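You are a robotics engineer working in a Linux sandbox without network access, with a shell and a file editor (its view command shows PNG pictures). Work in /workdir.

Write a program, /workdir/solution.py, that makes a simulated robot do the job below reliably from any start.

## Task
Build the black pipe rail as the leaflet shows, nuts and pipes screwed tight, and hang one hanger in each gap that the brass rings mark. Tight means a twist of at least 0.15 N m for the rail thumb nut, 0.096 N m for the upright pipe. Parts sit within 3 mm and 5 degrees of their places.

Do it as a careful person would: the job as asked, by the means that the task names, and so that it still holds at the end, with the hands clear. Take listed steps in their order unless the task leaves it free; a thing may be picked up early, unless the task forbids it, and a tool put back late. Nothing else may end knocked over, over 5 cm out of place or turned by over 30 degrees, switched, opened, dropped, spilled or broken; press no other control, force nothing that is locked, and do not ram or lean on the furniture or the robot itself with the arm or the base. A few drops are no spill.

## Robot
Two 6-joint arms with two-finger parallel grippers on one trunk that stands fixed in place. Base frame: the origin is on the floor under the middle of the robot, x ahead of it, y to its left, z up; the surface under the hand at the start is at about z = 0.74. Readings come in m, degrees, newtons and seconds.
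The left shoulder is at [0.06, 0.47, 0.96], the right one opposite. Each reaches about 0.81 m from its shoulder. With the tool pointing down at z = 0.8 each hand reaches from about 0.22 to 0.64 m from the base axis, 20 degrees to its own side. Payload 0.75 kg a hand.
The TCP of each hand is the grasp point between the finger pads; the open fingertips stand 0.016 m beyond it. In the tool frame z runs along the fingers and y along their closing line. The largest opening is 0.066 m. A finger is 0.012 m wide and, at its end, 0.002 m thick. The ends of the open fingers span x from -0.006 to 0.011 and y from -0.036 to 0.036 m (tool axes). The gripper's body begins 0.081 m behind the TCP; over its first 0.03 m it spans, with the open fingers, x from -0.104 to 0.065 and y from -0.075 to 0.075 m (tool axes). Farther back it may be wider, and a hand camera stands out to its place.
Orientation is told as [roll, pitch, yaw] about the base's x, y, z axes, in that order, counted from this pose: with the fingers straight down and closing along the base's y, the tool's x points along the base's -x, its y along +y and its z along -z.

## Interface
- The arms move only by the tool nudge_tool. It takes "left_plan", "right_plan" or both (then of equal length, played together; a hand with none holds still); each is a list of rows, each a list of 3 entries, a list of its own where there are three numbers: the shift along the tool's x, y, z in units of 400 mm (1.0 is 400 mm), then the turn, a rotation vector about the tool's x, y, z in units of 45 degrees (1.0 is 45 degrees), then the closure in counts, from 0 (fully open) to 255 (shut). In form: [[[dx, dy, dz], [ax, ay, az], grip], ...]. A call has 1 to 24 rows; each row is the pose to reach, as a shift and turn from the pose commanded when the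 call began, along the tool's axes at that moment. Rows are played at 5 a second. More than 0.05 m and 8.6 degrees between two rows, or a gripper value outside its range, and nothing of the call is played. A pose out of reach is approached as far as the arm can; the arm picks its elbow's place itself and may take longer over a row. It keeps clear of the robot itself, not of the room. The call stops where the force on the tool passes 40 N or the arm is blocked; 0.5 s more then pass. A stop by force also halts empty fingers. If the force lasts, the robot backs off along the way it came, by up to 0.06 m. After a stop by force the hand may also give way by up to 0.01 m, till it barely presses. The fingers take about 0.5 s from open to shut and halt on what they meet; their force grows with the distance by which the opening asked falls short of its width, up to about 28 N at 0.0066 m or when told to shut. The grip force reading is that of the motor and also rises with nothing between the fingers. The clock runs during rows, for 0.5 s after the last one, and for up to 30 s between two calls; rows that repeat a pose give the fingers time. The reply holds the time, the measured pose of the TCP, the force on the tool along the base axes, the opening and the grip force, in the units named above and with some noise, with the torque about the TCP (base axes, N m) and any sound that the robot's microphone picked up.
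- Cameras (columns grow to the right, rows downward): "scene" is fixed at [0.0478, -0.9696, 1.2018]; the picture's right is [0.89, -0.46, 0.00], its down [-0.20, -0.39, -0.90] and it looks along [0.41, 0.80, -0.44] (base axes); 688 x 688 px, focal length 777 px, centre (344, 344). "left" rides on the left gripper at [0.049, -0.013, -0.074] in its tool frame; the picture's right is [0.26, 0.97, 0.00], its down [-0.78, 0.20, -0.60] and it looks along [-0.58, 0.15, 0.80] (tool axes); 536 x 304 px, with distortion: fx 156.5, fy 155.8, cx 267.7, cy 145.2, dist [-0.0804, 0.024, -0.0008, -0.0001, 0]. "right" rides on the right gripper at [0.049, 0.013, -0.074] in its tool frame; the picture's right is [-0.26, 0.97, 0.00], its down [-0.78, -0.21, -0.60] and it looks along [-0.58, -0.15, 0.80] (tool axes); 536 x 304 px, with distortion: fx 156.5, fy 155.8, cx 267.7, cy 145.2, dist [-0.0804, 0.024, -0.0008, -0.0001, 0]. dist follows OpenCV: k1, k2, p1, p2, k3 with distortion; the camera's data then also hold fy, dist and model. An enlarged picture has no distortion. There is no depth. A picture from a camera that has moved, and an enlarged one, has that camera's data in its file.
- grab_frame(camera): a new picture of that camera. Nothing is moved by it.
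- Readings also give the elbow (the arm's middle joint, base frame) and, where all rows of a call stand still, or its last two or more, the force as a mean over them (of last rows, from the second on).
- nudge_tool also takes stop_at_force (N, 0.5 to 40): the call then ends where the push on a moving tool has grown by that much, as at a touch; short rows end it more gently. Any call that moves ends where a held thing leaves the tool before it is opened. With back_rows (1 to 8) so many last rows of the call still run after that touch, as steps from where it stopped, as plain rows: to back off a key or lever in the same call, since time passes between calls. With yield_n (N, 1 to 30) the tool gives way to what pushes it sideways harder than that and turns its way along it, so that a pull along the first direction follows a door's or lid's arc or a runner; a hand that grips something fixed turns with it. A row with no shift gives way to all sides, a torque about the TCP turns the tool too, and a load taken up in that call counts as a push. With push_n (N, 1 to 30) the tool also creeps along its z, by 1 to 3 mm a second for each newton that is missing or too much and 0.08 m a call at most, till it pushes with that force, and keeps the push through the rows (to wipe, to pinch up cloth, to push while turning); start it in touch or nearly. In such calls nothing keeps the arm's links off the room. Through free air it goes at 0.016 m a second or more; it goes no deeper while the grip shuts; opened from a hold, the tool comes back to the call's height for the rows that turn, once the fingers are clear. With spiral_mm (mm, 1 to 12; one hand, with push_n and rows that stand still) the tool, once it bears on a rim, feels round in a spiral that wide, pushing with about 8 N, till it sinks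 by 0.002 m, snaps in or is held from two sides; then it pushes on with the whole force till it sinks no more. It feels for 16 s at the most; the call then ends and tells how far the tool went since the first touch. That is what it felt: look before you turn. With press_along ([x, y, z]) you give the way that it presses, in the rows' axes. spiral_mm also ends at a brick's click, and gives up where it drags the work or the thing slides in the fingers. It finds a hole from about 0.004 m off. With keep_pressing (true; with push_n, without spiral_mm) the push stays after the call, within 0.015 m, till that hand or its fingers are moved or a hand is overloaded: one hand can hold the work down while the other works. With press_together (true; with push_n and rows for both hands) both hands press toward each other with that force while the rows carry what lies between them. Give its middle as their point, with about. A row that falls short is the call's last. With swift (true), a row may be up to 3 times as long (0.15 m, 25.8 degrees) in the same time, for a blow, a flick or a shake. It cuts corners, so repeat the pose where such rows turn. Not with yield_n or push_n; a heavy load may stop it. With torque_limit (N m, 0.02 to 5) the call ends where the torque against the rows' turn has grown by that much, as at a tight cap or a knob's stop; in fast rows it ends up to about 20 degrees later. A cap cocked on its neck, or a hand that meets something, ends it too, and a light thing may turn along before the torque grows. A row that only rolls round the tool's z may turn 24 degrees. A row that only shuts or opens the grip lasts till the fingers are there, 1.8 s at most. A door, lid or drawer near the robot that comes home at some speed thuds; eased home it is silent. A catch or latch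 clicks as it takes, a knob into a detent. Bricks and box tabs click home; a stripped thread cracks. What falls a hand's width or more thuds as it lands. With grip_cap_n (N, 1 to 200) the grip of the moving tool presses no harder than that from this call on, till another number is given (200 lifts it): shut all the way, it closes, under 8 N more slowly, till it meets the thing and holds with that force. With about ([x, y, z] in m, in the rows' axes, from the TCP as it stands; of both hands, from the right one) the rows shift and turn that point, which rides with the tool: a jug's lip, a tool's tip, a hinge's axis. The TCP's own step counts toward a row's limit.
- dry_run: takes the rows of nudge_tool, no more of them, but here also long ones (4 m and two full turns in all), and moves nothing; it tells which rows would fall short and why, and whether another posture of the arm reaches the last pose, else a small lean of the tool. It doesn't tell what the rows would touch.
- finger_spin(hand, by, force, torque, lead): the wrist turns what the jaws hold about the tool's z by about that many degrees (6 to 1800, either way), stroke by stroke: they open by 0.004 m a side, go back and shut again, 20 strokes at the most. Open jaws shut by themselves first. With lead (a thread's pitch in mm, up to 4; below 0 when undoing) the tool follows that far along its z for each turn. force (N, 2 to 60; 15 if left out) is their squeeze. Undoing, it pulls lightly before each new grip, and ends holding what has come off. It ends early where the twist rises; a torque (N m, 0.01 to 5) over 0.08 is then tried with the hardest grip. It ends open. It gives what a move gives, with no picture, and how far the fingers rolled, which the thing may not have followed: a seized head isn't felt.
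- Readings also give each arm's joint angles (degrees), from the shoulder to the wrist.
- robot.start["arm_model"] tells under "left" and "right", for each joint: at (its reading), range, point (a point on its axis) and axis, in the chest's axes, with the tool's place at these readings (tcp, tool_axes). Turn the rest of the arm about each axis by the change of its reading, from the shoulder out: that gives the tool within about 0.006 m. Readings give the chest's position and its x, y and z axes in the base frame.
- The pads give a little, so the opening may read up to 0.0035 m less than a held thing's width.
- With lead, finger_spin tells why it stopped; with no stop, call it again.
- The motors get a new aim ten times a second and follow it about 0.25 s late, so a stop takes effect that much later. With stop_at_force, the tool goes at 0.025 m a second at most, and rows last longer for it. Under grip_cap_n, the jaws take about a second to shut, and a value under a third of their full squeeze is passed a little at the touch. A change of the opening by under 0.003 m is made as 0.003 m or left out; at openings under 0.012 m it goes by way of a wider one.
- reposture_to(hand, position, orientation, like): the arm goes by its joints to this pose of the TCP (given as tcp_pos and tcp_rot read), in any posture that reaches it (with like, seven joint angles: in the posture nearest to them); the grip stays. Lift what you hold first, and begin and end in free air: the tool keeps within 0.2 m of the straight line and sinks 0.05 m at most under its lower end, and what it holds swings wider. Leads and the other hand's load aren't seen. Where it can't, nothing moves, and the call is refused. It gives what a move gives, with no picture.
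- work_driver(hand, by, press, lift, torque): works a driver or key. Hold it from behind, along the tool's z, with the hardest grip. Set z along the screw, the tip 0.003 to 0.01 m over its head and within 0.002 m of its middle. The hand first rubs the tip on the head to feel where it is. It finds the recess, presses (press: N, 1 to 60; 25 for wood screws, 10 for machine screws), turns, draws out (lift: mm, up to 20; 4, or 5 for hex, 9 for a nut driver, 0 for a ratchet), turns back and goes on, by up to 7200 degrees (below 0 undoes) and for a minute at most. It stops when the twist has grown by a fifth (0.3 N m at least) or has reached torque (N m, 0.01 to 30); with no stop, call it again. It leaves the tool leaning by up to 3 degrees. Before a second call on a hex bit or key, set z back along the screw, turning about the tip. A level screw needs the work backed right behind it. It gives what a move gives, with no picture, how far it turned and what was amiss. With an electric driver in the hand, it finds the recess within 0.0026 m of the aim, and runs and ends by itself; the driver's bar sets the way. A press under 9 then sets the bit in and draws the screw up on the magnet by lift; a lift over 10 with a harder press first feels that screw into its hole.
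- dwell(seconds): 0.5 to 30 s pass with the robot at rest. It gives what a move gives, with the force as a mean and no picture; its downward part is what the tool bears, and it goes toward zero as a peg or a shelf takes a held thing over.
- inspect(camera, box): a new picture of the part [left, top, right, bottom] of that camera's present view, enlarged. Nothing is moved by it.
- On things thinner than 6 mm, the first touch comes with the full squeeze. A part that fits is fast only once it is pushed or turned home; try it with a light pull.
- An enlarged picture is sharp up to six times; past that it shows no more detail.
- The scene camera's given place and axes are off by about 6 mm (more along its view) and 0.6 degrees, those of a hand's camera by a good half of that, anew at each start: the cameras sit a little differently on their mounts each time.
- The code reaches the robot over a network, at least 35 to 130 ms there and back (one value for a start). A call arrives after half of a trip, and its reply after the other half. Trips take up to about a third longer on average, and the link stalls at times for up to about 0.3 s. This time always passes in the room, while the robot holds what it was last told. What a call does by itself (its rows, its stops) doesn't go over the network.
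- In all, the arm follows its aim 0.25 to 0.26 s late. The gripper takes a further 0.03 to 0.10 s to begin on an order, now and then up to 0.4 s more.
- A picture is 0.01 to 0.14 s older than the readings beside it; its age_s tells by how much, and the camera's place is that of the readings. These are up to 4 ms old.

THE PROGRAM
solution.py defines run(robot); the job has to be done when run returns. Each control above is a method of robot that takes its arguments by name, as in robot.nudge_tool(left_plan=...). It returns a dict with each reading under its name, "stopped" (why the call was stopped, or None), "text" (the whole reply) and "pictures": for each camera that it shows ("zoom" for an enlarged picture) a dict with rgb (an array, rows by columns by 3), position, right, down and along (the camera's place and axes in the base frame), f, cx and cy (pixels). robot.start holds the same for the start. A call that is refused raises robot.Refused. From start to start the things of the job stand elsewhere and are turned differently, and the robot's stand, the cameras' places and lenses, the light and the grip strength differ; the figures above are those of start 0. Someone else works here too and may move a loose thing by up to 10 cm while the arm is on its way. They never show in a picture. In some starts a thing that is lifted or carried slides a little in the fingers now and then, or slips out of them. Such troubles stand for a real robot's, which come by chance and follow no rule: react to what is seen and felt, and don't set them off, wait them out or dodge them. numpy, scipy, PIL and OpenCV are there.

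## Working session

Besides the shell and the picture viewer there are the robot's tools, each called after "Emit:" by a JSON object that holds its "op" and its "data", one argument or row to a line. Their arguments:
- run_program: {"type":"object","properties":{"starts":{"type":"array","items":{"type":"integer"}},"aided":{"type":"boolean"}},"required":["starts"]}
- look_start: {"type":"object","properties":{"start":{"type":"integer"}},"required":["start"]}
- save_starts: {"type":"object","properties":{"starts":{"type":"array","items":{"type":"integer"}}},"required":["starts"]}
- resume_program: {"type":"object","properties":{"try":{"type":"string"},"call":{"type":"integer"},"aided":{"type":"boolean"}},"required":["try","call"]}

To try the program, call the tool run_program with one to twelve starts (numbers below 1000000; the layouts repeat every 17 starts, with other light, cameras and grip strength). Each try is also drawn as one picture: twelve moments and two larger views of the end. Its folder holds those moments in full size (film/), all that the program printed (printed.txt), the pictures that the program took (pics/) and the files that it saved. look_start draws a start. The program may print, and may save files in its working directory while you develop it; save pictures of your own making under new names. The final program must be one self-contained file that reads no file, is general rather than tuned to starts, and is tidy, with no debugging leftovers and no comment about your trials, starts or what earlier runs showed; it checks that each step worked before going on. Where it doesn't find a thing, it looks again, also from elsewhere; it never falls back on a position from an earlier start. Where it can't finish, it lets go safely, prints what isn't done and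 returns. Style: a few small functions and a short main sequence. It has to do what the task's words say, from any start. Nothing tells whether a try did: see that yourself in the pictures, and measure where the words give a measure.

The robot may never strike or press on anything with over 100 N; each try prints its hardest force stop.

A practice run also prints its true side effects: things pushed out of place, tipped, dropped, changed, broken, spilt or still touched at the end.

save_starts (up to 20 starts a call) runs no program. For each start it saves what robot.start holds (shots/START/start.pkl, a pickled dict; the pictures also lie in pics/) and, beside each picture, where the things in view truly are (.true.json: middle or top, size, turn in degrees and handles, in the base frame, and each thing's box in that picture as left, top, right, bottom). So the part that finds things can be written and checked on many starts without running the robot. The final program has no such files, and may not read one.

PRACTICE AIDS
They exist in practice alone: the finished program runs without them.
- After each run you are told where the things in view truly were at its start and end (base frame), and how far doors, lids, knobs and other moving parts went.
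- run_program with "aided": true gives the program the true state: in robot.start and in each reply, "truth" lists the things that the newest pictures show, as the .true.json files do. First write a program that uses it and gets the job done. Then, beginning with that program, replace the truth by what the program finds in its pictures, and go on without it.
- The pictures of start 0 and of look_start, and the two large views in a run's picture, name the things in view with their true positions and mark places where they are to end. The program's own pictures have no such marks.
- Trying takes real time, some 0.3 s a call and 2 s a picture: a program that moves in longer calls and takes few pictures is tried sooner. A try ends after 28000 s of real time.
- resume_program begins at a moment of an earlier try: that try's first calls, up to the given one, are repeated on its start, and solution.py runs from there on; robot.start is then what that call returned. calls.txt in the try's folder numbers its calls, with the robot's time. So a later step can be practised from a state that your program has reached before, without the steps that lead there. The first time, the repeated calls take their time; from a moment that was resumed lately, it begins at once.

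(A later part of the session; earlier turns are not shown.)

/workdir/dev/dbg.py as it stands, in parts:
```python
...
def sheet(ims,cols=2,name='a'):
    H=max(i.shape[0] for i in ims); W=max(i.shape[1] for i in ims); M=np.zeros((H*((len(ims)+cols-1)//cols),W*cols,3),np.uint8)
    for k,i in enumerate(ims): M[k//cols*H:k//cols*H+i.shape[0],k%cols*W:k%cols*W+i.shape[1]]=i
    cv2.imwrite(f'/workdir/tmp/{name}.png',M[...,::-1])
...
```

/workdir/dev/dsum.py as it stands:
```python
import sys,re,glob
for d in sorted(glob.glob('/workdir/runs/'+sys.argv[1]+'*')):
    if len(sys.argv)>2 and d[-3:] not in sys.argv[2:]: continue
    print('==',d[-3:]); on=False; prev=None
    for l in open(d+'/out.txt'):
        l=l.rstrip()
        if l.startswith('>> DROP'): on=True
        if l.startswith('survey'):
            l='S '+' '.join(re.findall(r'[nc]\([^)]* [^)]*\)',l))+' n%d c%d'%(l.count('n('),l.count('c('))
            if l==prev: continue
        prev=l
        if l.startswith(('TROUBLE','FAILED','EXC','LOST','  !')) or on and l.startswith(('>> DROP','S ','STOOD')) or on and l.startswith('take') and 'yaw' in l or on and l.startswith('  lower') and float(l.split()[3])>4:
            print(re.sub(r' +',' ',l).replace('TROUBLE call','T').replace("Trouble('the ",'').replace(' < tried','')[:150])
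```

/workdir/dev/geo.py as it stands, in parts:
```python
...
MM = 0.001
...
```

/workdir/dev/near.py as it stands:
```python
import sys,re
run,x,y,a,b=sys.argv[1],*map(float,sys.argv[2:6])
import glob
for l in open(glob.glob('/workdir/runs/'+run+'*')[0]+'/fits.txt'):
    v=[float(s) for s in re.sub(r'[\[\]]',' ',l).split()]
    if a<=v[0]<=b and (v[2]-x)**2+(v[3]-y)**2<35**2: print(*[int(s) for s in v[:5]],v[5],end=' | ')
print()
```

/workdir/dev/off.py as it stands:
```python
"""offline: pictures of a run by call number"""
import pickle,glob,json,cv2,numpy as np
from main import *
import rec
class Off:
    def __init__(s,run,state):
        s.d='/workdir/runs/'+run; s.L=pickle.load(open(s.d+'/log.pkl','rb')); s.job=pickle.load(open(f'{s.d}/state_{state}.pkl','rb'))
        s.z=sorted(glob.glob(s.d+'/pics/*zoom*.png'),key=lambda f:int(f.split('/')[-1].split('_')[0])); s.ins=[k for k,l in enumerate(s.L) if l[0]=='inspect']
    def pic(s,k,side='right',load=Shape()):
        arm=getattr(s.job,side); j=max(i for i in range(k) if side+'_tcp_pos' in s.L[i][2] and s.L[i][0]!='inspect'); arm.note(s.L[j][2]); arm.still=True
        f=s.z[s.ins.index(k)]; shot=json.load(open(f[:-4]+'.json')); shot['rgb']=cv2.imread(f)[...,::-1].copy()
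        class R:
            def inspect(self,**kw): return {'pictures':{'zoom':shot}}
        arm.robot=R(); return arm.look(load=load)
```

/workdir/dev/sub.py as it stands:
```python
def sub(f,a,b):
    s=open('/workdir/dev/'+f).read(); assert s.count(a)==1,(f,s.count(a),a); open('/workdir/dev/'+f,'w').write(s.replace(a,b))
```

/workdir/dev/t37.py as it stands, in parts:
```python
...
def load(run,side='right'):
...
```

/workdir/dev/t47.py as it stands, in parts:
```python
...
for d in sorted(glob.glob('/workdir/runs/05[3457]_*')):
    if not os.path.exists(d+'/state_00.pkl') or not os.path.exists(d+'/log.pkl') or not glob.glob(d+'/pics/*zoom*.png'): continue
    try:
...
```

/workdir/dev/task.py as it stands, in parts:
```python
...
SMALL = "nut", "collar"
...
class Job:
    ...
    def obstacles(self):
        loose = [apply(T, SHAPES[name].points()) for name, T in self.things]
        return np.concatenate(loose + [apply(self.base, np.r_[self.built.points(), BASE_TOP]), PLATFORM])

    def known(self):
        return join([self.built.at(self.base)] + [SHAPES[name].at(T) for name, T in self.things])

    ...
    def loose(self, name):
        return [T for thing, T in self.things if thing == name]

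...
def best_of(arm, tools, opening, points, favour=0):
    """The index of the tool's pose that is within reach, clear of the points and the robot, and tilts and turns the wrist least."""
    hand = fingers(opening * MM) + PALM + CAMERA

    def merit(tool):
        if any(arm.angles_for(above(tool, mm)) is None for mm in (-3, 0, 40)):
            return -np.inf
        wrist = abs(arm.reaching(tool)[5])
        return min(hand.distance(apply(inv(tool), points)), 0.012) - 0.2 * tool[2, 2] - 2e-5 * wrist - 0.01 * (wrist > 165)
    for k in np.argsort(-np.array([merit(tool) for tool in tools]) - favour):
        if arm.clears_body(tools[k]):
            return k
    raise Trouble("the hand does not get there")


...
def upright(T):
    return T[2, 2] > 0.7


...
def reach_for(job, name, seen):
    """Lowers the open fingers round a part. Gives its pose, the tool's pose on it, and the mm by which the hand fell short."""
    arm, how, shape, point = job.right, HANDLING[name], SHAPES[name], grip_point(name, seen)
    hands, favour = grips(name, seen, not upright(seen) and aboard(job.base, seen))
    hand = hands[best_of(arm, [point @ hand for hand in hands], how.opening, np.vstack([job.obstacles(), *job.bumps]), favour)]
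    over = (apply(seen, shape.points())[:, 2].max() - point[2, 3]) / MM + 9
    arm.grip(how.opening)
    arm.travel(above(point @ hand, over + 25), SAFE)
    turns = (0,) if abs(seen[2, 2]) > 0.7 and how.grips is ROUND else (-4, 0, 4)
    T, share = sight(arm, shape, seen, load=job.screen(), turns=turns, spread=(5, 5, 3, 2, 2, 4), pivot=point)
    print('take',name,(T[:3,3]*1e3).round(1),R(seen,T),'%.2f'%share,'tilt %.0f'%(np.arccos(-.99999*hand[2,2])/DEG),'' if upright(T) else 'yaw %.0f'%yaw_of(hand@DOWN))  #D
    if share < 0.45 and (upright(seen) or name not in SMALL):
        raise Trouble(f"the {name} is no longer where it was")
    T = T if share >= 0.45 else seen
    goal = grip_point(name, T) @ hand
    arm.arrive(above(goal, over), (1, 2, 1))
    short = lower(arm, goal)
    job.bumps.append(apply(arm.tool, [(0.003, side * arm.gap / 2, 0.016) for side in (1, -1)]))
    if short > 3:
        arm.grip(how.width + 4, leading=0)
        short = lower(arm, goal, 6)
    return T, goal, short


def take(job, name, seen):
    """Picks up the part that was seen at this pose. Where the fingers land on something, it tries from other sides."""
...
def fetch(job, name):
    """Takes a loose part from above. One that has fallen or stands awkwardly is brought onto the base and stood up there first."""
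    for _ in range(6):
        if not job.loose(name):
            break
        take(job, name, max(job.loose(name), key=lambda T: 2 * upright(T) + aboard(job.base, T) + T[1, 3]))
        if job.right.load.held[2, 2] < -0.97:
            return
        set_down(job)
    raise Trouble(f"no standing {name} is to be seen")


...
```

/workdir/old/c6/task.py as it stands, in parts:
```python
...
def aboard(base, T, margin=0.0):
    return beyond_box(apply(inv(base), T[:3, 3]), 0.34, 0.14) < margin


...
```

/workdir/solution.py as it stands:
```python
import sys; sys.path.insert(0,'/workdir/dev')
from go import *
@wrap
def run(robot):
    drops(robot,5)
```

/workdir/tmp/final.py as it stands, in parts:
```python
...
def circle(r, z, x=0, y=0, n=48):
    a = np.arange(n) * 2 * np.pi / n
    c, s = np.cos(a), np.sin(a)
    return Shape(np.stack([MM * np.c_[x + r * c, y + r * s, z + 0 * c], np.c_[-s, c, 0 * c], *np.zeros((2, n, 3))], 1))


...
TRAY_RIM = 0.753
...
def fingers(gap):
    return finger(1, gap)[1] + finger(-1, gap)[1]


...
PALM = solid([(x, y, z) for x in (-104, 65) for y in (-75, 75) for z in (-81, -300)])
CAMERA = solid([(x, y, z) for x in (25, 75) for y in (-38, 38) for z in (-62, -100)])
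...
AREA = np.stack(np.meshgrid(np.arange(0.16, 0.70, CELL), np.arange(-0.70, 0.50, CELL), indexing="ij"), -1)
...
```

```bash
cd /workdir; python dev/dsum.py 058 206 211 213 2>&1 | cut -c1-170 | tail -130
```

```text
== 206
>> DROP 0 nut [ 490. -330. 810.] base [ 0.43 -0.26]
S n4 c2
 ! 1078 heard: thud
>> DROP 1 nut [ 486. -363. 932.] base [ 0.43 -0.26]
S n(454,-379 -1.0) n4 c2
take nut [ 455.7 -379.3 760.9] [-0.7 0.5 0.4 -0.1 2.5 -0. ] 0.37 tilt 0 yaw 45
S n(427,-298 -1.0) n4 c2
take nut [ 427.9 -298.4 780.3] [ 0.1 0.2 -0.1 -0.5 0.4 0. ] 0.54 tilt 35 yaw 150
S n(429,-266 0.4) n4 c2
take nut [ 430.1 -266. 765.3] [ 1.3 0.4 -1.5 0.2 -0.1 -0.1] 0.74 tilt 35 yaw 0
S n4 c2
STOOD 1 1583
S n4 c2
>> DROP 2 collar [ 501. -364. 835.] base [ 0.43 -0.26]
S c(450,-424 -0.0) n4 c2
take collar [ 450.6 -424.3 754.3] [-0.5 -0.4 0.1 0.1 -0.1 -0. ] 0.86 tilt 0 yaw 180
S c(425,-224 0.4) n4 c2
take collar [ 425. -224.6 769.7] [-0.4 -0.2 -0.2 -3.1 -0.1 1.6] 0.20 tilt 35 yaw 0
S c(441,-218 0.0) n4 c2
take collar [ 441.3 -218.4 773. ] [-0.3 -0.4 -0. -0.1 0.6 0. ] 0.81 tilt 35 yaw 180
 lower 9.3 left 5.6 owed 6.5 dF 8.4 [1.6 5.6 0.3]
S n4 c2
STOOD 2 2207
S n4 c2
>> DROP 3 nut [ 435. -333. 828.] base [ 0.43 -0.26]
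S n(446,-341 0.6) n4 c2
take nut [ 446.2 -340.9 749.3] [ 0.9 -0.7 -0.4 -0.3 -0.5 0.2] 0.79 tilt 0 yaw -75
S n(426,-285 0.0) n4 c2
take nut [ 427.6 -283.4 770.9] [-2.6 0.5 -1.7 4. 4.1 -0. ] 0.66 tilt 35 yaw 0
S n4 c2
STOOD 3 2703
S n4 c2
>> DROP 4 nut [ 384. -327. 821.] base [ 0.43 -0.26]
S n(366,-364 -0.2) n4 c2
take nut [ 365.7 -366.4 750.5] [-0.3 1.5 0.2 3.7 -1.4 0.7] 0.38 tilt 0 yaw -90
 ! 2958 row 1 (right hand): the held thing left the tool
T 2958 Trouble('stopped in row 1 (right hand): the held thing left the tool') play < follow < move < travel < carry < set_down < fetch
S n4 c2
T 3070 nut is no longer where it was') reach_for < take < fetch
S n(332,-377 -1.0) n4 c2
take nut [ 331.8 -376.6 764.3] [ 0.7 0.5 -1. 1.5 1. 0.8] 0.32 tilt 0 yaw -30
 lower 23.5 left 8.5 owed 2.6 dF 13.0 [0.8 8.5 0.3]
 lower 8.7 left 8.7 owed 3.5 dF 6.8 [1.3 8.7 0.5]
take nut [ 334.3 -375.4 761.9] [-1.2 1.7 1.9 -1.5 1.2 -0.9] 0.36 tilt 0 yaw 75
 lower 23.3 left 5.1 owed 3.3 dF 15.4 [0.5 5.1 0.1]
S n(371,-346 -1.0) n(366,-480 -0.1) n4 c2
take nut [ 372.5 -345.9 783.1] [-0.9 0.4 0. -1.1 3.2 -0.8] 0.47 tilt 0 yaw 75
 lower 22.4 left 10.1 owed 2.2 dF 13.3 [ 0.5 10.1 0.2]
S n(431,-269 -1.0) n(365,-480 -0.0) n4 c2
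take nut [ 432.8 -272.2 780.9] [-3.6 -0.5 -1.6 0.8 -1.3 0.5] 0.41 tilt 35 yaw 60
S n(433,-267 0.4) n(366,-480 -0.0) n4 c2
take nut [ 433.6 -266.6 765.3] [ 0.6 0. -0.7 0.1 -0.1 -0. ] 0.71 tilt 35 yaw 0
S n(367,-480 -0.2) n4 c2
take nut [ 366.3 -481.1 761.7] [ 2.9 -0. 1.5 -2.3 -4.7 -0.3] 0.42 tilt 0 yaw 90
 lower 21.1 left 4.2 owed 4.0 dF 17.4 [0.3 4.2 0.3]
 ! 7109 row 5 (right hand): the force on the tool passed its limit at 41 N (the readings are from after the stop)
T 7109 Trouble('stopped in row 5 (right hand): the force on the tool passed its limit at 41 N (the readings are from after the stop)') play < arrive <
S n(366,-481 -0.1) n4 c2
take nut [ 365.9 -481.6 762.5] [ 1.8 0. 0.9 -1.2 -5.7 -0.1] 0.69 tilt 0 yaw 180
 lower 21.2 left 6.1 owed 2.6 dF 14.4 [0.9 6.1 0.2]
 lower 6.2 left 6.1 owed 3.4 dF 8.9 [1.8 6.1 0.4]
take nut [ 367.1 -482.2 762.2] [ 2.2 1. -0.1 -1.7 -5.3 -0.2] 0.64 tilt 0 yaw 90
T 8157 nut is not in the hand') seize < take < fetch
LOST 4
== 211
>> DROP 0 nut [ 406. -286. 845.] base [ 0.42 -0.21]
S c(407,-286 -0.6) n3 c2
T 2308 Trouble('no standing nut is to be seen') fetch
S c(407,-287 -0.6) n3 c2
T 2580 Trouble('no standing nut is to be seen') fetch
S c(406,-286 -0.6) n3 c2
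T 2841 Trouble('no standing nut is to be seen') fetch
S c(407,-286 -0.6) n3 c2
T 3106 Trouble('no standing nut is to be seen') fetch
LOST 0
== 213
>> DROP 0 nut [ 409. -280. 835.] base [ 0.39 -0.18]
S n(483,-274 0.3) n4 c2
take nut [ 484.5 -273.6 748.9] [ 1.3 -0.2 -1.3 -2.1 -6.4 0.9] 0.66 tilt 12 yaw -90
 lower 22.0 left 6.4 owed 5.2 dF 14.8 [1.2 6.4 0.4]
S n(388,-203 0.0) n4 c2
take nut [ 388.9 -203. 775.2] [ 0.3 0.1 -0.6 0.1 1.1 0. ] 0.58 tilt 35 yaw 0
S n4 c2
STOOD 0 656
 ! 660 row 1 (right hand): the held thing left the tool
EXC play:166 < follow:177 < move:195 < travel:208 < carry:266 < set_down:290 < drops:75 < run:5 Trouble('stopped in row 1 (right hand): the held thing
```

```bash
cd /workdir; sed -n '/DROP 4/,$p' runs/058_start206/out.txt | cut -c1-200 | head -70; python dev/near.py 058_start211 407 -286 1900 2310
```

```text
>> DROP 4 nut [ 384. -327.  821.] base [ 0.43 -0.26]
survey b(471,-563) c(429,-226) c(505,-455) n(350,-491) n(346,-423) n(480,-335) n(366,-364 -0.2) p(585,-397) p(587,-490)
take nut [ 365.7 -366.4  750.5] [-0.3  1.5  0.2  3.7 -1.4  0.7] 0.38 tilt 0 yaw -90
  lower 21.2 left 1.1 owed 2.5 dF 14.2 [0.2 1.1 0.1]
  inhand [ 1.3 -5.1  0.2 -4.6  0.  23.6] 0.26 0.0206
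  ! 2958 row 1 (right hand): the held thing left the tool
TROUBLE call 2958 Trouble('stopped in row 1 (right hand): the held thing left the tool') play < follow < move < travel < carry < set_down < fetch
survey b(476,-565) c(428,-226) c(511,-458) n(356,-492) n(353,-424) n(486,-336) n(335,-378) p(590,-399) p(592,-494)
take nut [ 486.2 -339.8  746.8] [-0.2 -3.7  2.3  0.1 -0.   0. ] 0.27 tilt 0 
TROUBLE call 3070 Trouble('the nut is no longer where it was') reach_for < take < fetch
survey b(476,-565) c(429,-226) c(511,-458) n(356,-492) n(353,-423) n(486,-336) n(332,-377 -1.0) p(587,-404) p(592,-494)
take nut [ 331.8 -376.6  764.3] [ 0.7  0.5 -1.   1.5  1.   0.8] 0.32 tilt 0 yaw -30
  lower 23.5 left 8.5 owed 2.6 dF 13.0 [0.8 8.5 0.3]
  lower 8.7 left 8.7 owed 3.5 dF 6.8 [1.3 8.7 0.5]
take nut [ 334.3 -375.4  761.9] [-1.2  1.7  1.9 -1.5  1.2 -0.9] 0.36 tilt 0 yaw 75
  lower 23.3 left 5.1 owed 3.3 dF 15.4 [0.5 5.1 0.1]
  lower 5.4 left -1.1 owed 2.1 dF 3.2 [0.5 1.1 0.2]
  inhand [ -0.   -3.4  -3.1 -12.5  -2.4   2.5] 0.28 0.0271
  lower 9.4 left 0.7 owed 6.4 dF 7.9 [0.7 0.7 0.2]
survey b(492,-561) c(428,-226) c(545,-457) n(489,-338) n(373,-411) n(371,-346 -1.0) n(366,-480 -0.1)
survey b(492,-561) c(428,-226) c(545,-457) n(489,-338) n(373,-411) n(371,-346 -1.0) n(366,-480 -0.1)
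survey b(492,-561) c(428,-226) c(545,-457) n(489,-338) n(373,-411) n(371,-346 -1.0) n(366,-480 -0.1)
take nut [ 372.5 -345.9  783.1] [-0.9  0.4  0.  -1.1  3.2 -0.8] 0.47 tilt 0 yaw 75
  lower 22.4 left 10.1 owed 2.2 dF 13.3 [ 0.5 10.1  0.2]
  lower 10.5 left 3.3 owed 5.8 dF 14.3 [0.2 3.3 0.2]
  inhand [-0.5 -0.2 -0.6 -3.5  1.4  0.3] 0.41 0.0229
  lower 7.6 left 2.9 owed 5.6 dF 8.4 [2.9 2.9 0.6]
survey b(493,-561) c(428,-226) c(545,-458) n(380,-408) n(431,-269 -1.0) n(491,-338) n(365,-480 -0.0)
survey b(493,-561) c(428,-226) c(545,-458) n(380,-408) n(431,-269 -1.0) n(491,-338) n(365,-480 -0.0)
survey b(493,-561) c(428,-226) c(545,-458) n(380,-408) n(431,-269 -1.0) n(491,-338) n(365,-480 -0.0) p(630,-433)
take nut [ 432.8 -272.2  780.9] [-3.6 -0.5 -1.6  0.8 -1.3  0.5] 0.41 tilt 35 yaw 60
  lower 23.5 left 1.9 owed 6.9 dF 10.7 [1.  1.9 0.4]
  inhand [-2.   1.9 -1.5 10.1  6.1 -2.4] 0.40 0.0227
  lower 7.7 left 2.3 owed 7.2 dF 6.6 [0.8 2.3 0.4]
survey b(493,-561) c(428,-226) c(546,-458) n(380,-409) n(488,-338) n(433,-267 0.4) n(366,-480 -0.0)
survey b(493,-561) c(428,-226) c(546,-458) n(380,-409) n(488,-338) n(433,-267 0.4) n(366,-480 -0.0)
survey b(493,-561) c(428,-226) c(546,-458) n(380,-409) n(488,-338) n(433,-267 0.4) n(366,-480 -0.0) p(631,-434)
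take nut [ 433.6 -266.6  765.3] [ 0.6  0.  -0.7  0.1 -0.1 -0. ] 0.71 tilt 35 yaw 0
  lower 22.3 left -1.7 owed -1.7 dF -0.9 [1.  1.7 0.3]
  inhand [-1.  -0.1  0.4 -0.1  0.1  0.1] 0.70 0.0223
  lower 7.0 left 3.1 owed 3.1 dF 7.0 [0.4 3.1 0.4]
survey b(492,-561) c(429,-226) c(545,-458) n(429,-287) n(488,-338) n(375,-411) n(367,-480 -0.2)
survey b(492,-561) c(429,-226) c(545,-458) n(429,-287) n(488,-338) n(375,-411) n(367,-480 -0.2)
survey b(492,-561) c(429,-226) c(545,-458) n(429,-287) n(488,-338) n(375,-411) n(367,-480 -0.2)
take nut [ 366.3 -481.1  761.7] [ 2.9 -0.   1.5 -2.3 -4.7 -0.3] 0.42 tilt 0 yaw 90
  lower 21.1 left 4.2 owed 4.0 dF 17.4 [0.3 4.2 0.3]
  lower 4.3 left 4.0 owed 6.4 dF 22.2 [0.7 4.  0.1]
  inhand [-2.9 -2.7 -0.3 -1.8  0.1 11.8] 0.32 0.0206
  ! 7109 row 5 (right hand): the force on the tool passed its limit at 41 N (the readings are from after the stop)
TROUBLE call 7109 Trouble('stopped in row 5 (right hand): the force on the tool passed its limit at 41 N (the readings are from after the stop)') play < arrive < set_down < fetch
  lower 19.9 left -0.4 owed 0.3 dF 0.9 [1.  0.4 0.2]
survey b(494,-563) c(428,-233) c(543,-459) n(429,-287) n(382,-409) n(491,-337) n(366,-481 -0.1)
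survey b(494,-563) c(428,-233) c(543,-459) n(429,-287) n(382,-409) n(491,-337) n(366,-481 -0.1)
survey b(494,-563) c(428,-233) c(543,-459) n(429,-287) n(382,-409) n(491,-337) n(366,-481 -0.1)
take nut [ 365.9 -481.6  762.5] [ 1.8  0.   0.9 -1.2 -5.7 -0.1] 0.69 tilt 0 yaw 180
  lower 21.2 left 6.1 owed 2.6 dF 14.4 [0.9 6.1 0.2]
  lower 6.2 left 6.1 owed 3.4 dF 8.9 [1.8 6.1 0.4]
take nut [ 367.1 -482.2  762.2] [ 2.2  1.  -0.1 -1.7 -5.3 -0.2] 0.64 tilt 0 yaw 90
  lower 19.1 left -1.1 owed -1.4 dF 0.1 [1.1 1.1 0.2]
TROUBLE call 8157 Trouble('the nut is not in the hand') seize < take < fetch
LOST 4
2062 232 401 -264 757 0.34 | 2069 136 404 -288 744 0.39 | 2089 128 404 -286 766 0.44 | 2093 136 417 -298 744 0.26 | 2102 136 404 -283 759 0.37 | 2103 136 416 -294 744 0.26 | 2112 136 412 -292 744 0.19 | 2113 128 416 -291 744 0.17 | 2123 136 418 -296 744 0.19 | 2146 232 404 -256 759 0.43 | 2154 136 404 -278 760 0.4 | 2160 136 404 -283 741 0.3 | 2160 128 407 -287 778 0.54 | 2166 136 405 -282 761 0.34 | 2166 136 412 -291 789 0.5 | 2177 232 388 -272 757 0.17 | 2180 52 434 -292 744 0.36 | 2184 128 406 -285 762 0.44 | 2192 136 405 -282 761 0.43 | 2205 136 404 -284 762 0.32 | 2226 232 404 -256 758 0.51 | 2233 128 405 -284 762 0.31 | 2240 136 405 -283 760 0.35 | 2240 136 402 -275 778 0.5 | 2250 232 402 -259 761 0.32 | 2254 52 431 -289 761 0.17 | 2255 136 404 -283 761 0.38 | 2262 136 407 -282 760 0.33 | 2275 232 387 -269 757 0.24 | 2277 136 403 -285 760 0.32 | 2308 136 405 -283 761 0.32 | 2308 136 401 -275 777 0.5 | 
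```

```bash
cd /workdir/dev; cat > /tmp/e2.py <<'E'
from sub import sub
sub('task.py','''    def known(self):''','''    def rims(self):
        """Points on the rims of the trays."""
        trays = cv2.morphologyEx(self.clutter, cv2.MORPH_OPEN, np.ones((21, 21)))
        return np.insert(AREA[trays > cv2.erode(trays, np.ones((5, 5)))], 2, TRAY_RIM, axis=1)

    def known(self):''')
sub('task.py','''    hand = hands[best_of(arm, [point @ hand for hand in hands], how.opening, np.vstack([job.obstacles(), *job.bumps]), favour)]
''','''    points = np.vstack([job.obstacles(), *job.bumps] + ([] if upright(seen) else [job.rims()]))
    hand = hands[best_of(arm, [point @ hand for hand in hands], how.opening, points, favour)]
''')
sub('task.py','''    hand = fingers(opening * MM) + PALM + CAMERA
''','''    hand = fingers(opening * MM) + fingers((opening - 12) * MM) + PALM + CAMERA
''')
sub('task.py','''        if not job.loose(name):
            break
        take(job, name, max(job.loose(name), key=lambda T: 2 * upright(T) + aboard(job.base, T) + T[1, 3]))
        if job.right.load.held[2, 2] < -0.97:
            return
''','''        fallen = [(other, T) for other, T in job.things if other in SMALL and not upright(T)]
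        things = [(name, T) for T in job.loose(name)] or fallen
        if not things:
            break
        take(job, *max(things, key=lambda thing: 2 * upright(thing[1]) + aboard(job.base, thing[1]) + thing[1][1, 3]))
        if job.right.load.name == name and job.right.load.held[2, 2] < -0.97:
            return
''')
E
PYTHONPATH=. python /tmp/e2.py; cat > t49.py <<'E'
from off import *
from dbg import sheet
ims=[]
for r in '058_start206','058_start209','058_start213','058_start214':
    job=pickle.load(open(f'/workdir/runs/{r}/state_d0.pkl' if r[-3:]!='213' else f'/workdir/runs/{r}/state_03.pkl','rb'))
    im=np.dstack([job.clutter*120]*3).astype(np.uint8); P=job.rims(); print(len(P))
    i,j=np.round((P[:,:2]-AREA[0,0])/CELL).astype(int).T; im[i,j]=255,0,0
    for n,T in job.things:
        i,j=np.round((T[:2,3]-AREA[0,0])/CELL).astype(int); cv2.circle(im,(int(j),int(i)),5,(255,255,0))
    ims.append(im[::-1,:380][:,::-1].copy())
sheet(ims,2)
E
python t49.py
```

```text
4536
4742
4050
3962
```

View /workdir/tmp/a.png

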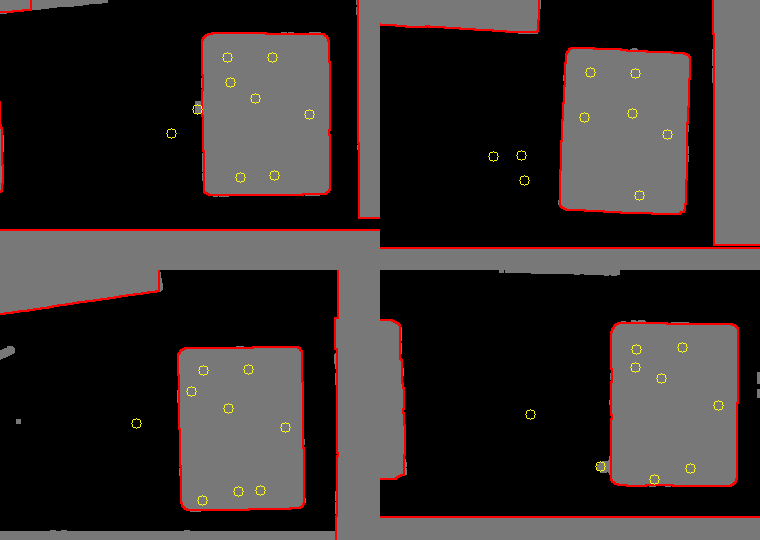

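```bash
cd /workdir/dev; cat > /tmp/e3.py <<'E'
from sub import sub
sub('task.py','''    hand = fingers(opening * MM) + fingers((opening - 12) * MM) + PALM + CAMERA
''','''    hand = fingers(opening * MM) + PALM + CAMERA
''')
sub('task.py','''    points = np.vstack([job.obstacles(), *job.bumps] + ([] if upright(seen) else [job.rims()]))
    hand = hands[best_of(arm, [point @ hand for hand in hands], how.opening, points, favour)]
''','''    gap, rims = (how.opening, []) if upright(seen) else (how.width + 7, [job.rims()])
    hand = hands[best_of(arm, [point @ hand for hand in hands], gap, np.vstack([job.obstacles(), *job.bumps, *rims]), favour)]
''')
sub('task.py','''        return np.insert(AREA[trays > cv2.erode(trays, np.ones((5, 5)))], 2, TRAY_RIM, axis=1)''','''        return np.insert(AREA[trays > cv2.erode(trays, np.ones((3, 3)))], 2, TRAY_RIM, axis=1)''')
E
PYTHONPATH=. python /tmp/e3.py; cat build.py; python build.py /workdir/solution.py; wc -l ../solution.py; grep -n "print\|SEEN\|#D" ../solution.py; cd ..; python -c "import solution"
```

```text
"""build.py [OUT]: joins the modules into one file without the debug lines"""
import re,sys
HEAD='''"""Builds the pipe rail of the leaflet and hangs six hangers on it.

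The parts are found by their colours and measured by fitting their edges to the hand cameras' pictures.
The right hand slides the base within its reach and builds up to the brace; the left hand adds the rail and the hangers.
"""
'''
out=[]
for f in 'geo parts arm see drag task left main'.split():
    L=[l for l in open('/workdir/dev/%s.py'%f).read().split('\n') if not l.endswith('#D') and not re.match(r'from \w+ import \*',l)]
    out.append('\n'.join(L).strip('\n'))
s=HEAD+'\n\n\n'.join(out)+'\n'
s=re.sub(r'\n{4,}','\n\n\n',s)
open(sys.argv[1] if len(sys.argv)>1 else '/workdir/tmp/final.py','w').write(s); print(len(s.split('\n')),'lines')
1841 lines
1840 ../solution.py
1806:            print("Trouble:", trouble)
1839:        print("The hands are not clear:", trouble)
1840:    print("Not done: " + ", ".join(step[0] for step in steps) if steps else "Done.")
```

Emit:
{"op": "run_program", "data": {
  "starts": [174,175]
}}

```text
start 174: the program ran to its end; ended at 2474 s after 1913 calls; force stops 0; side effects: none; picture: runs/059_start174/film.png
truly, at the start (base frame, m): oak base middle [0.476, -0.099, 0.761], turned -98.0 degrees; pipe flange middle [0.372, -0.35, 0.752], turned -90.0 degrees; brass collar middle [0.489, -0.36, 0.754], turned 63.0 degrees; pipe flange middle [0.372, -0.442, 0.752], turned -90.0 degrees; brass collar middle [0.437, -0.38, 0.754], turned -10.0 degrees; oak brace middle [0.42, -0.514, 0.763], turned 0.0 degrees; top rail middle [0.43, 0.327, 0.765], turned -2.0 degrees; small hanger middle [0.301, 0.214, 0.796], turned -2.0 degrees; small hanger middle [0.335, 0.213, 0.796], turned -2.0 degrees; small hanger middle [0.369, 0.212, 0.796], turned -2.0 degrees; small hanger middle [0.403, 0.21, 0.796], turned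 -2.0 degrees; small hanger middle [0.437, 0.209, 0.796], turned -2.0 degrees; small hanger middle [0.471, 0.208, 0.796], turned -2.0 degrees; rail thumb nut middle [0.295, -0.331, 0.754], turned -90.0 degrees; rail thumb nut middle [0.295, -0.374, 0.754], turned -90.0 degrees; upright pipe middle [0.535, -0.35, 0.819], turned -90.0 degrees
truly, at the end (base frame, m): oak base middle [0.456, -0.237, 0.761], turned 156.0 degrees; pipe flange middle [0.57, -0.287, 0.77], turned 156.0 degrees; brass collar middle [0.57, -0.288, 0.789], turned 23.0 degrees; pipe flange middle [0.342, -0.187, 0.77], turned 156.0 degrees; brass collar middle [0.342, -0.187, 0.789], turned 50.0 degrees; oak brace middle [0.446, -0.244, 0.767], turned 29.0 degrees; top rail middle [0.43, 0.327, 0.765], turned -2.0 degrees; small hanger middle [0.301, 0.214, 0.796], turned -2.0 degrees; small hanger middle [0.335, 0.213, 0.796], turned -2.0 degrees; small hanger middle [0.369, 0.212, 0.796], turned -2.0 degrees; small hanger middle [0.403, 0.21, 0.796], turned -2.0 degrees; small hanger middle [0.437, 0.209, 0.796], turned -2.0 degrees; small hanger middle [0.471, 0.208, 0.796], turned -2.0 degrees; rail thumb nut middle [0.559, -0.313, 0.777], turned -104.0 degrees; rail thumb nut middle [0.353, -0.161, 0.777], turned -62.0 degrees; upright pipe middle [0.57, -0.287, 0.842], turned -98.0 degrees
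Trouble: the base is not where it was
Trouble: the part has left the hand
Trouble: the fingers do not get round the brace
Trouble: the fingers do not get round the brace
Trouble: the fingers do not get round the brace
Trouble: the fingers do not get round the brace
Not done: the brace, sliding the base within the left hand's reach, finding the base with the left camera, the top rail, a hanger, a hanger, a hanger, a hanger, a hanger, a hanger, the last check of the top rail

start 175: the program ran to its end; ended at 2311 s after 1867 calls; force stops 0; side effects: none; picture: runs/059_start175/film.png
truly, at the start (base frame, m): oak base middle [0.413, -0.065, 0.761], turned -13.0 degrees; pipe flange middle [0.381, -0.354, 0.752], turned -93.0 degrees; brass collar middle [0.458, -0.352, 0.754], turned -175.0 degrees; pipe flange middle [0.376, -0.446, 0.752], turned -93.0 degrees; brass collar middle [0.464, -0.45, 0.754], turned -93.0 degrees; oak brace middle [0.421, -0.52, 0.763], turned -3.0 degrees; top rail middle [0.42, 0.36, 0.763], turned 16.0 degrees; small hanger middle [0.299, 0.188, 0.796], turned 3.0 degrees; small hanger middle [0.333, 0.19, 0.796], turned 3.0 degrees; small hanger middle [0.367, 0.192, 0.796], turned 3.0 degrees; small hanger middle [0.401, 0.193, 0.796], turned 3.0 degrees; small hanger middle [0.435, 0.195, 0.796], turned 3.0 degrees; small hanger middle [0.469, 0.197, 0.796], turned 3.0 degrees; rail thumb nut middle [0.286, -0.323, 0.754], turned -65.0 degrees; rail thumb nut middle [0.303, -0.374, 0.754], turned -93.0 degrees; upright pipe middle [0.544, -0.362, 0.819], turned -93.0 degrees
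truly, at the end (base frame, m): oak base middle [0.419, -0.113, 0.761], turned 17.0 degrees; pipe flange middle [0.54, -0.076, 0.77], turned -163.0 degrees; brass collar middle [0.539, -0.075, 0.789], turned -174.0 degrees; pipe flange middle [0.299, -0.149, 0.77], turned -164.0 degrees; brass collar middle [0.3, -0.149, 0.789], turned -31.0 degrees; oak brace middle [0.42, -0.111, 0.804], turned 17.0 degrees; top rail middle [0.419, -0.113, 0.924], turned 17.0 degrees; small hanger middle [0.495, -0.091, 0.894], turned 17.0 degrees; small hanger middle [0.464, -0.1, 0.894], turned 17.0 degrees; small hanger middle [0.434, -0.11, 0.894], turned 17.0 degrees; small hanger middle [0.403, -0.119, 0.894], turned 17.0 degrees; small hanger middle [0.375, -0.128, 0.894], turned 17.0 degrees; small hanger middle [0.343, -0.137, 0.894], turned 17.0 degrees; rail thumb nut middle [0.531, -0.05, 0.777], turned 166.0 degrees; rail thumb nut middle [0.547, -0.103, 0.777], turned -49.0 degrees; upright pipe middle [0.54, -0.076, 0.842], turned -60.0 degrees
Trouble: the right hand does not reach [ 0.524 -0.205  0.802]
Trouble: the right hand does not reach [ 0.537 -0.187  0.8  ]
Done.
```

```bash
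cd /workdir/runs/059_start174; ls; ls film; wc -l calls.txt; sed -n '1,3p' calls.txt | cut -c1-300; grep -v "inspect\|dwell" calls.txt | awk 'length>40' | head -20 | cut -c1-250; ls pics | wc -l; ls pics | tail -3
```

```text
calls.txt
film
film.png
pics
printed.txt
solution.py
00_0s.png
01_49s.png
02_124s.png
03_196s.png
04_393s.png
05_605s.png
06_827s.png
07_1022s.png
08_1404s.png
09_1728s.png
10_2239s.png
11_2474s.png
1913 calls.txt
1 2.2 s nudge_tool
2 3.7 s nudge_tool
3 4.8 s dwell
922
986_zoom.png
996_zoom.json
996_zoom.png
```

View /workdir/runs/059_start174/film.png

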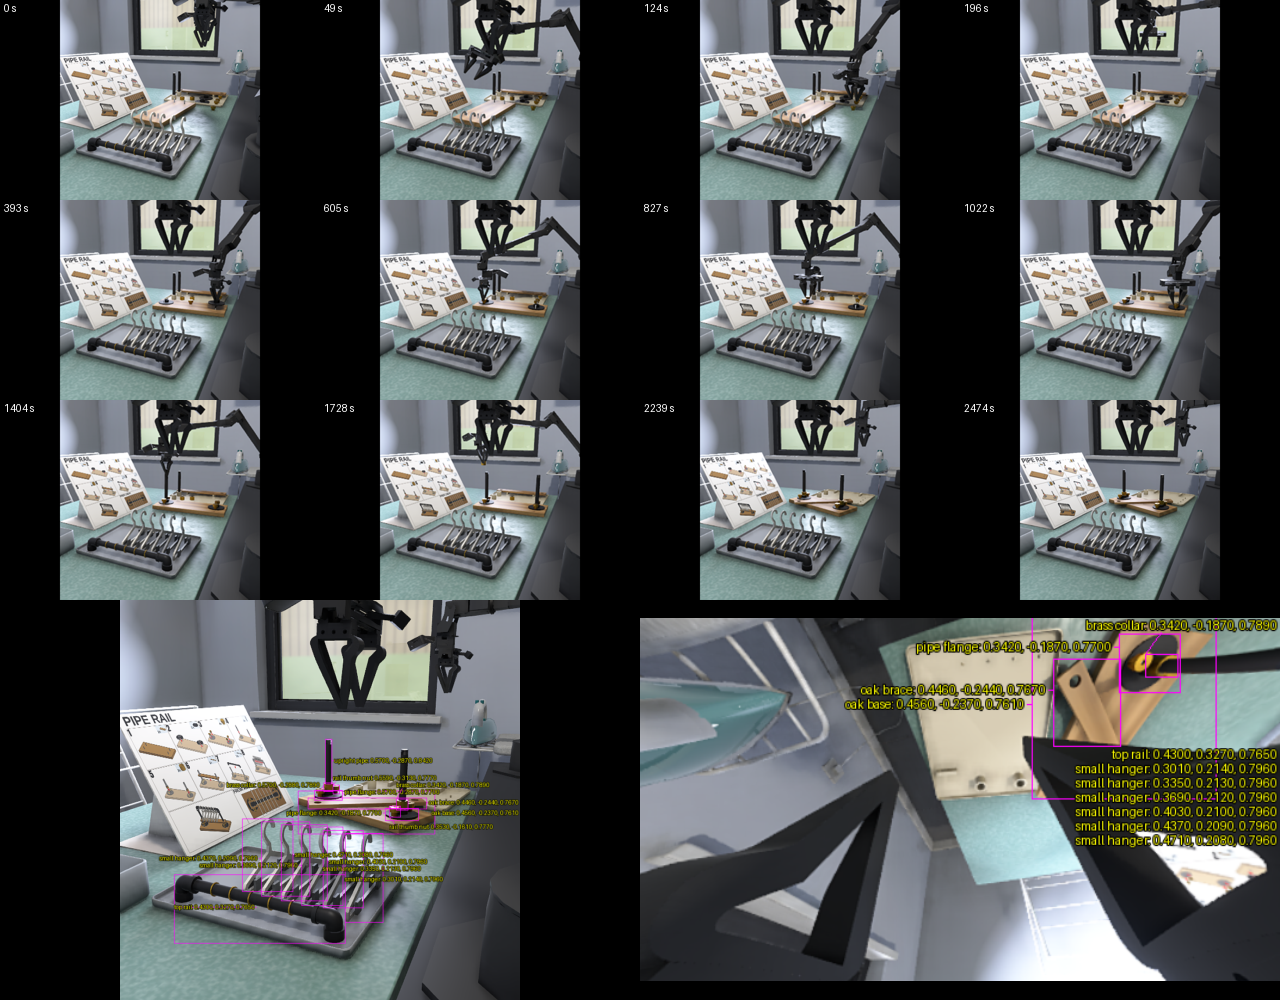

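```bash
cd /workdir/dev; cat > zs.py <<'E'
"""zs.py RUN t0 t1 [step]: sheet of the pictures taken between two robot times"""
import sys,glob,cv2,os,json
from dbg import sheet
run=glob.glob('/workdir/runs/'+sys.argv[1]+'*')[0]; t0,t1=map(float,sys.argv[2:4]); W=int(os.environ.get('W',210))
calls=[l.split() for l in open(run+'/calls.txt')]; ins=[(int(c[0]),float(c[1])) for c in calls if c[3]=='inspect']
z=sorted(glob.glob(run+'/pics/*zoom*.png'),key=lambda f:int(f.split('/')[-1].split('_')[0])); ims=[]
for (n,t),f in [(a,b) for a,b in zip(ins,z) if t0<=a[1]<=t1][::int(sys.argv[4]) if len(sys.argv)>4 else 1][:36]:
    im=cv2.imread(f)[...,::-1]; s=W/max(im.shape); im=cv2.resize(im,None,fx=s,fy=s,interpolation=cv2.INTER_AREA)
    cv2.putText(im,'%d %.0fs'%(n,t),(2,12),0,.4,(255,0,255)); ims.append(im)
print(len(ins),len(z),len(ims)); sheet(ims,int(os.environ.get('C',6)))
E
python zs.py 059_start174 1780 2000
```

```text
458 458 36
```

View /workdir/tmp/a.png

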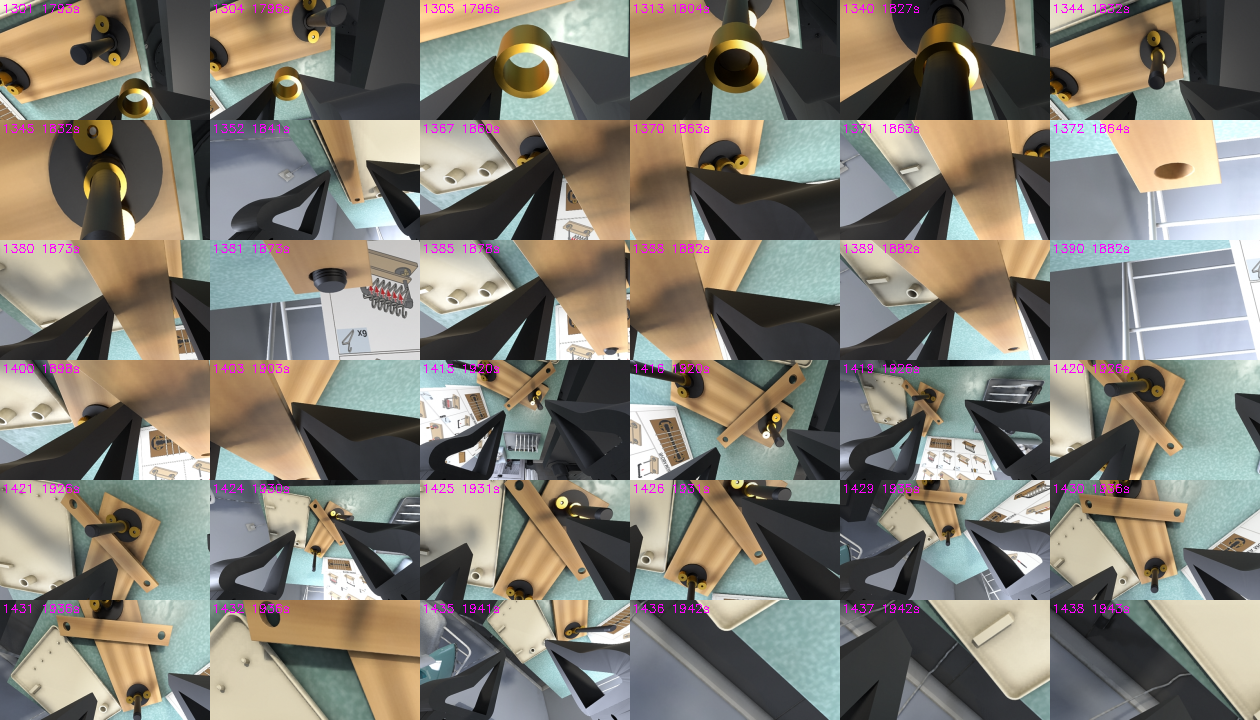

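```bash
cd /workdir/dev; sed -n '1366,1405p' ../runs/059_start174/calls.txt | awk '{printf "%s %s %s; ",$1,$2,$4}'; python - <<'E'
import glob,json,numpy as np
run='/workdir/runs/059_start174'
calls=[l.split() for l in open(run+'/calls.txt')]; ins=[int(c[0]) for c in calls if c[3]=='inspect']
z=sorted(glob.glob(run+'/pics/*zoom*.json'),key=lambda f:int(f.split('/')[-1].split('_')[0]))
print()
for n,f in zip(ins,z):
    if 1360<n<1405: j=json.load(open(f)); print(n,np.round(j['position'],4))
E
W=420 C=3 python zs.py 059_start174 1863.3 1882.2
```

```text
1366 1859.4 dwell; 1367 1859.6 inspect; 1368 1862.0 nudge_tool; 1369 1863.2 dwell; 1370 1863.3 inspect; 1371 1863.4 inspect; 1372 1863.6 inspect; 1373 1865.6 nudge_tool; 1374 1867.2 nudge_tool; 1375 1868.9 nudge_tool; 1376 1869.7 nudge_tool; 1377 1870.6 nudge_tool; 1378 1871.6 nudge_tool; 1379 1872.7 dwell; 1380 1872.9 inspect; 1381 1873.0 inspect; 1382 1875.0 nudge_tool; 1383 1876.9 nudge_tool; 1384 1878.0 dwell; 1385 1878.1 inspect; 1386 1880.6 nudge_tool; 1387 1881.7 dwell; 1388 1881.9 inspect; 1389 1882.0 inspect; 1390 1882.2 inspect; 1391 1885.7 nudge_tool; 1392 1887.2 nudge_tool; 1393 1888.2 nudge_tool; 1394 1889.2 nudge_tool; 1395 1890.7 nudge_tool; 1396 1893.0 nudge_tool; 1397 1893.1 dry_run; 1398 1897.2 nudge_tool; 1399 1898.3 dwell; 1400 1898.4 inspect; 1401 1901.4 nudge_tool; 1402 1902.5 dwell; 1403 1902.7 inspect; 1404 1903.7 nudge_tool; 1405 1905.2 nudge_tool; 
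1367 [ 0.3921 -0.0499  1.0294]
1370 [ 0.3976 -0.3024  1.028 ]
1371 [ 0.3976 -0.3025  1.028 ]
1372 [ 0.3976 -0.3025  1.028 ]
1380 [ 0.3358 -0.1939  0.9955]
1381 [ 0.3358 -0.1939  0.9955]
1385 [ 0.3907 -0.0585  1.0192]
1388 [ 0.3864 -0.2904  1.0305]
1389 [ 0.3864 -0.2904  1.0306]
1390 [ 0.3864 -0.2904  1.0306]
1400 [ 0.3874 -0.0527  1.0294]
1403 [ 0.3815 -0.2881  1.0304]
458 458 9
```

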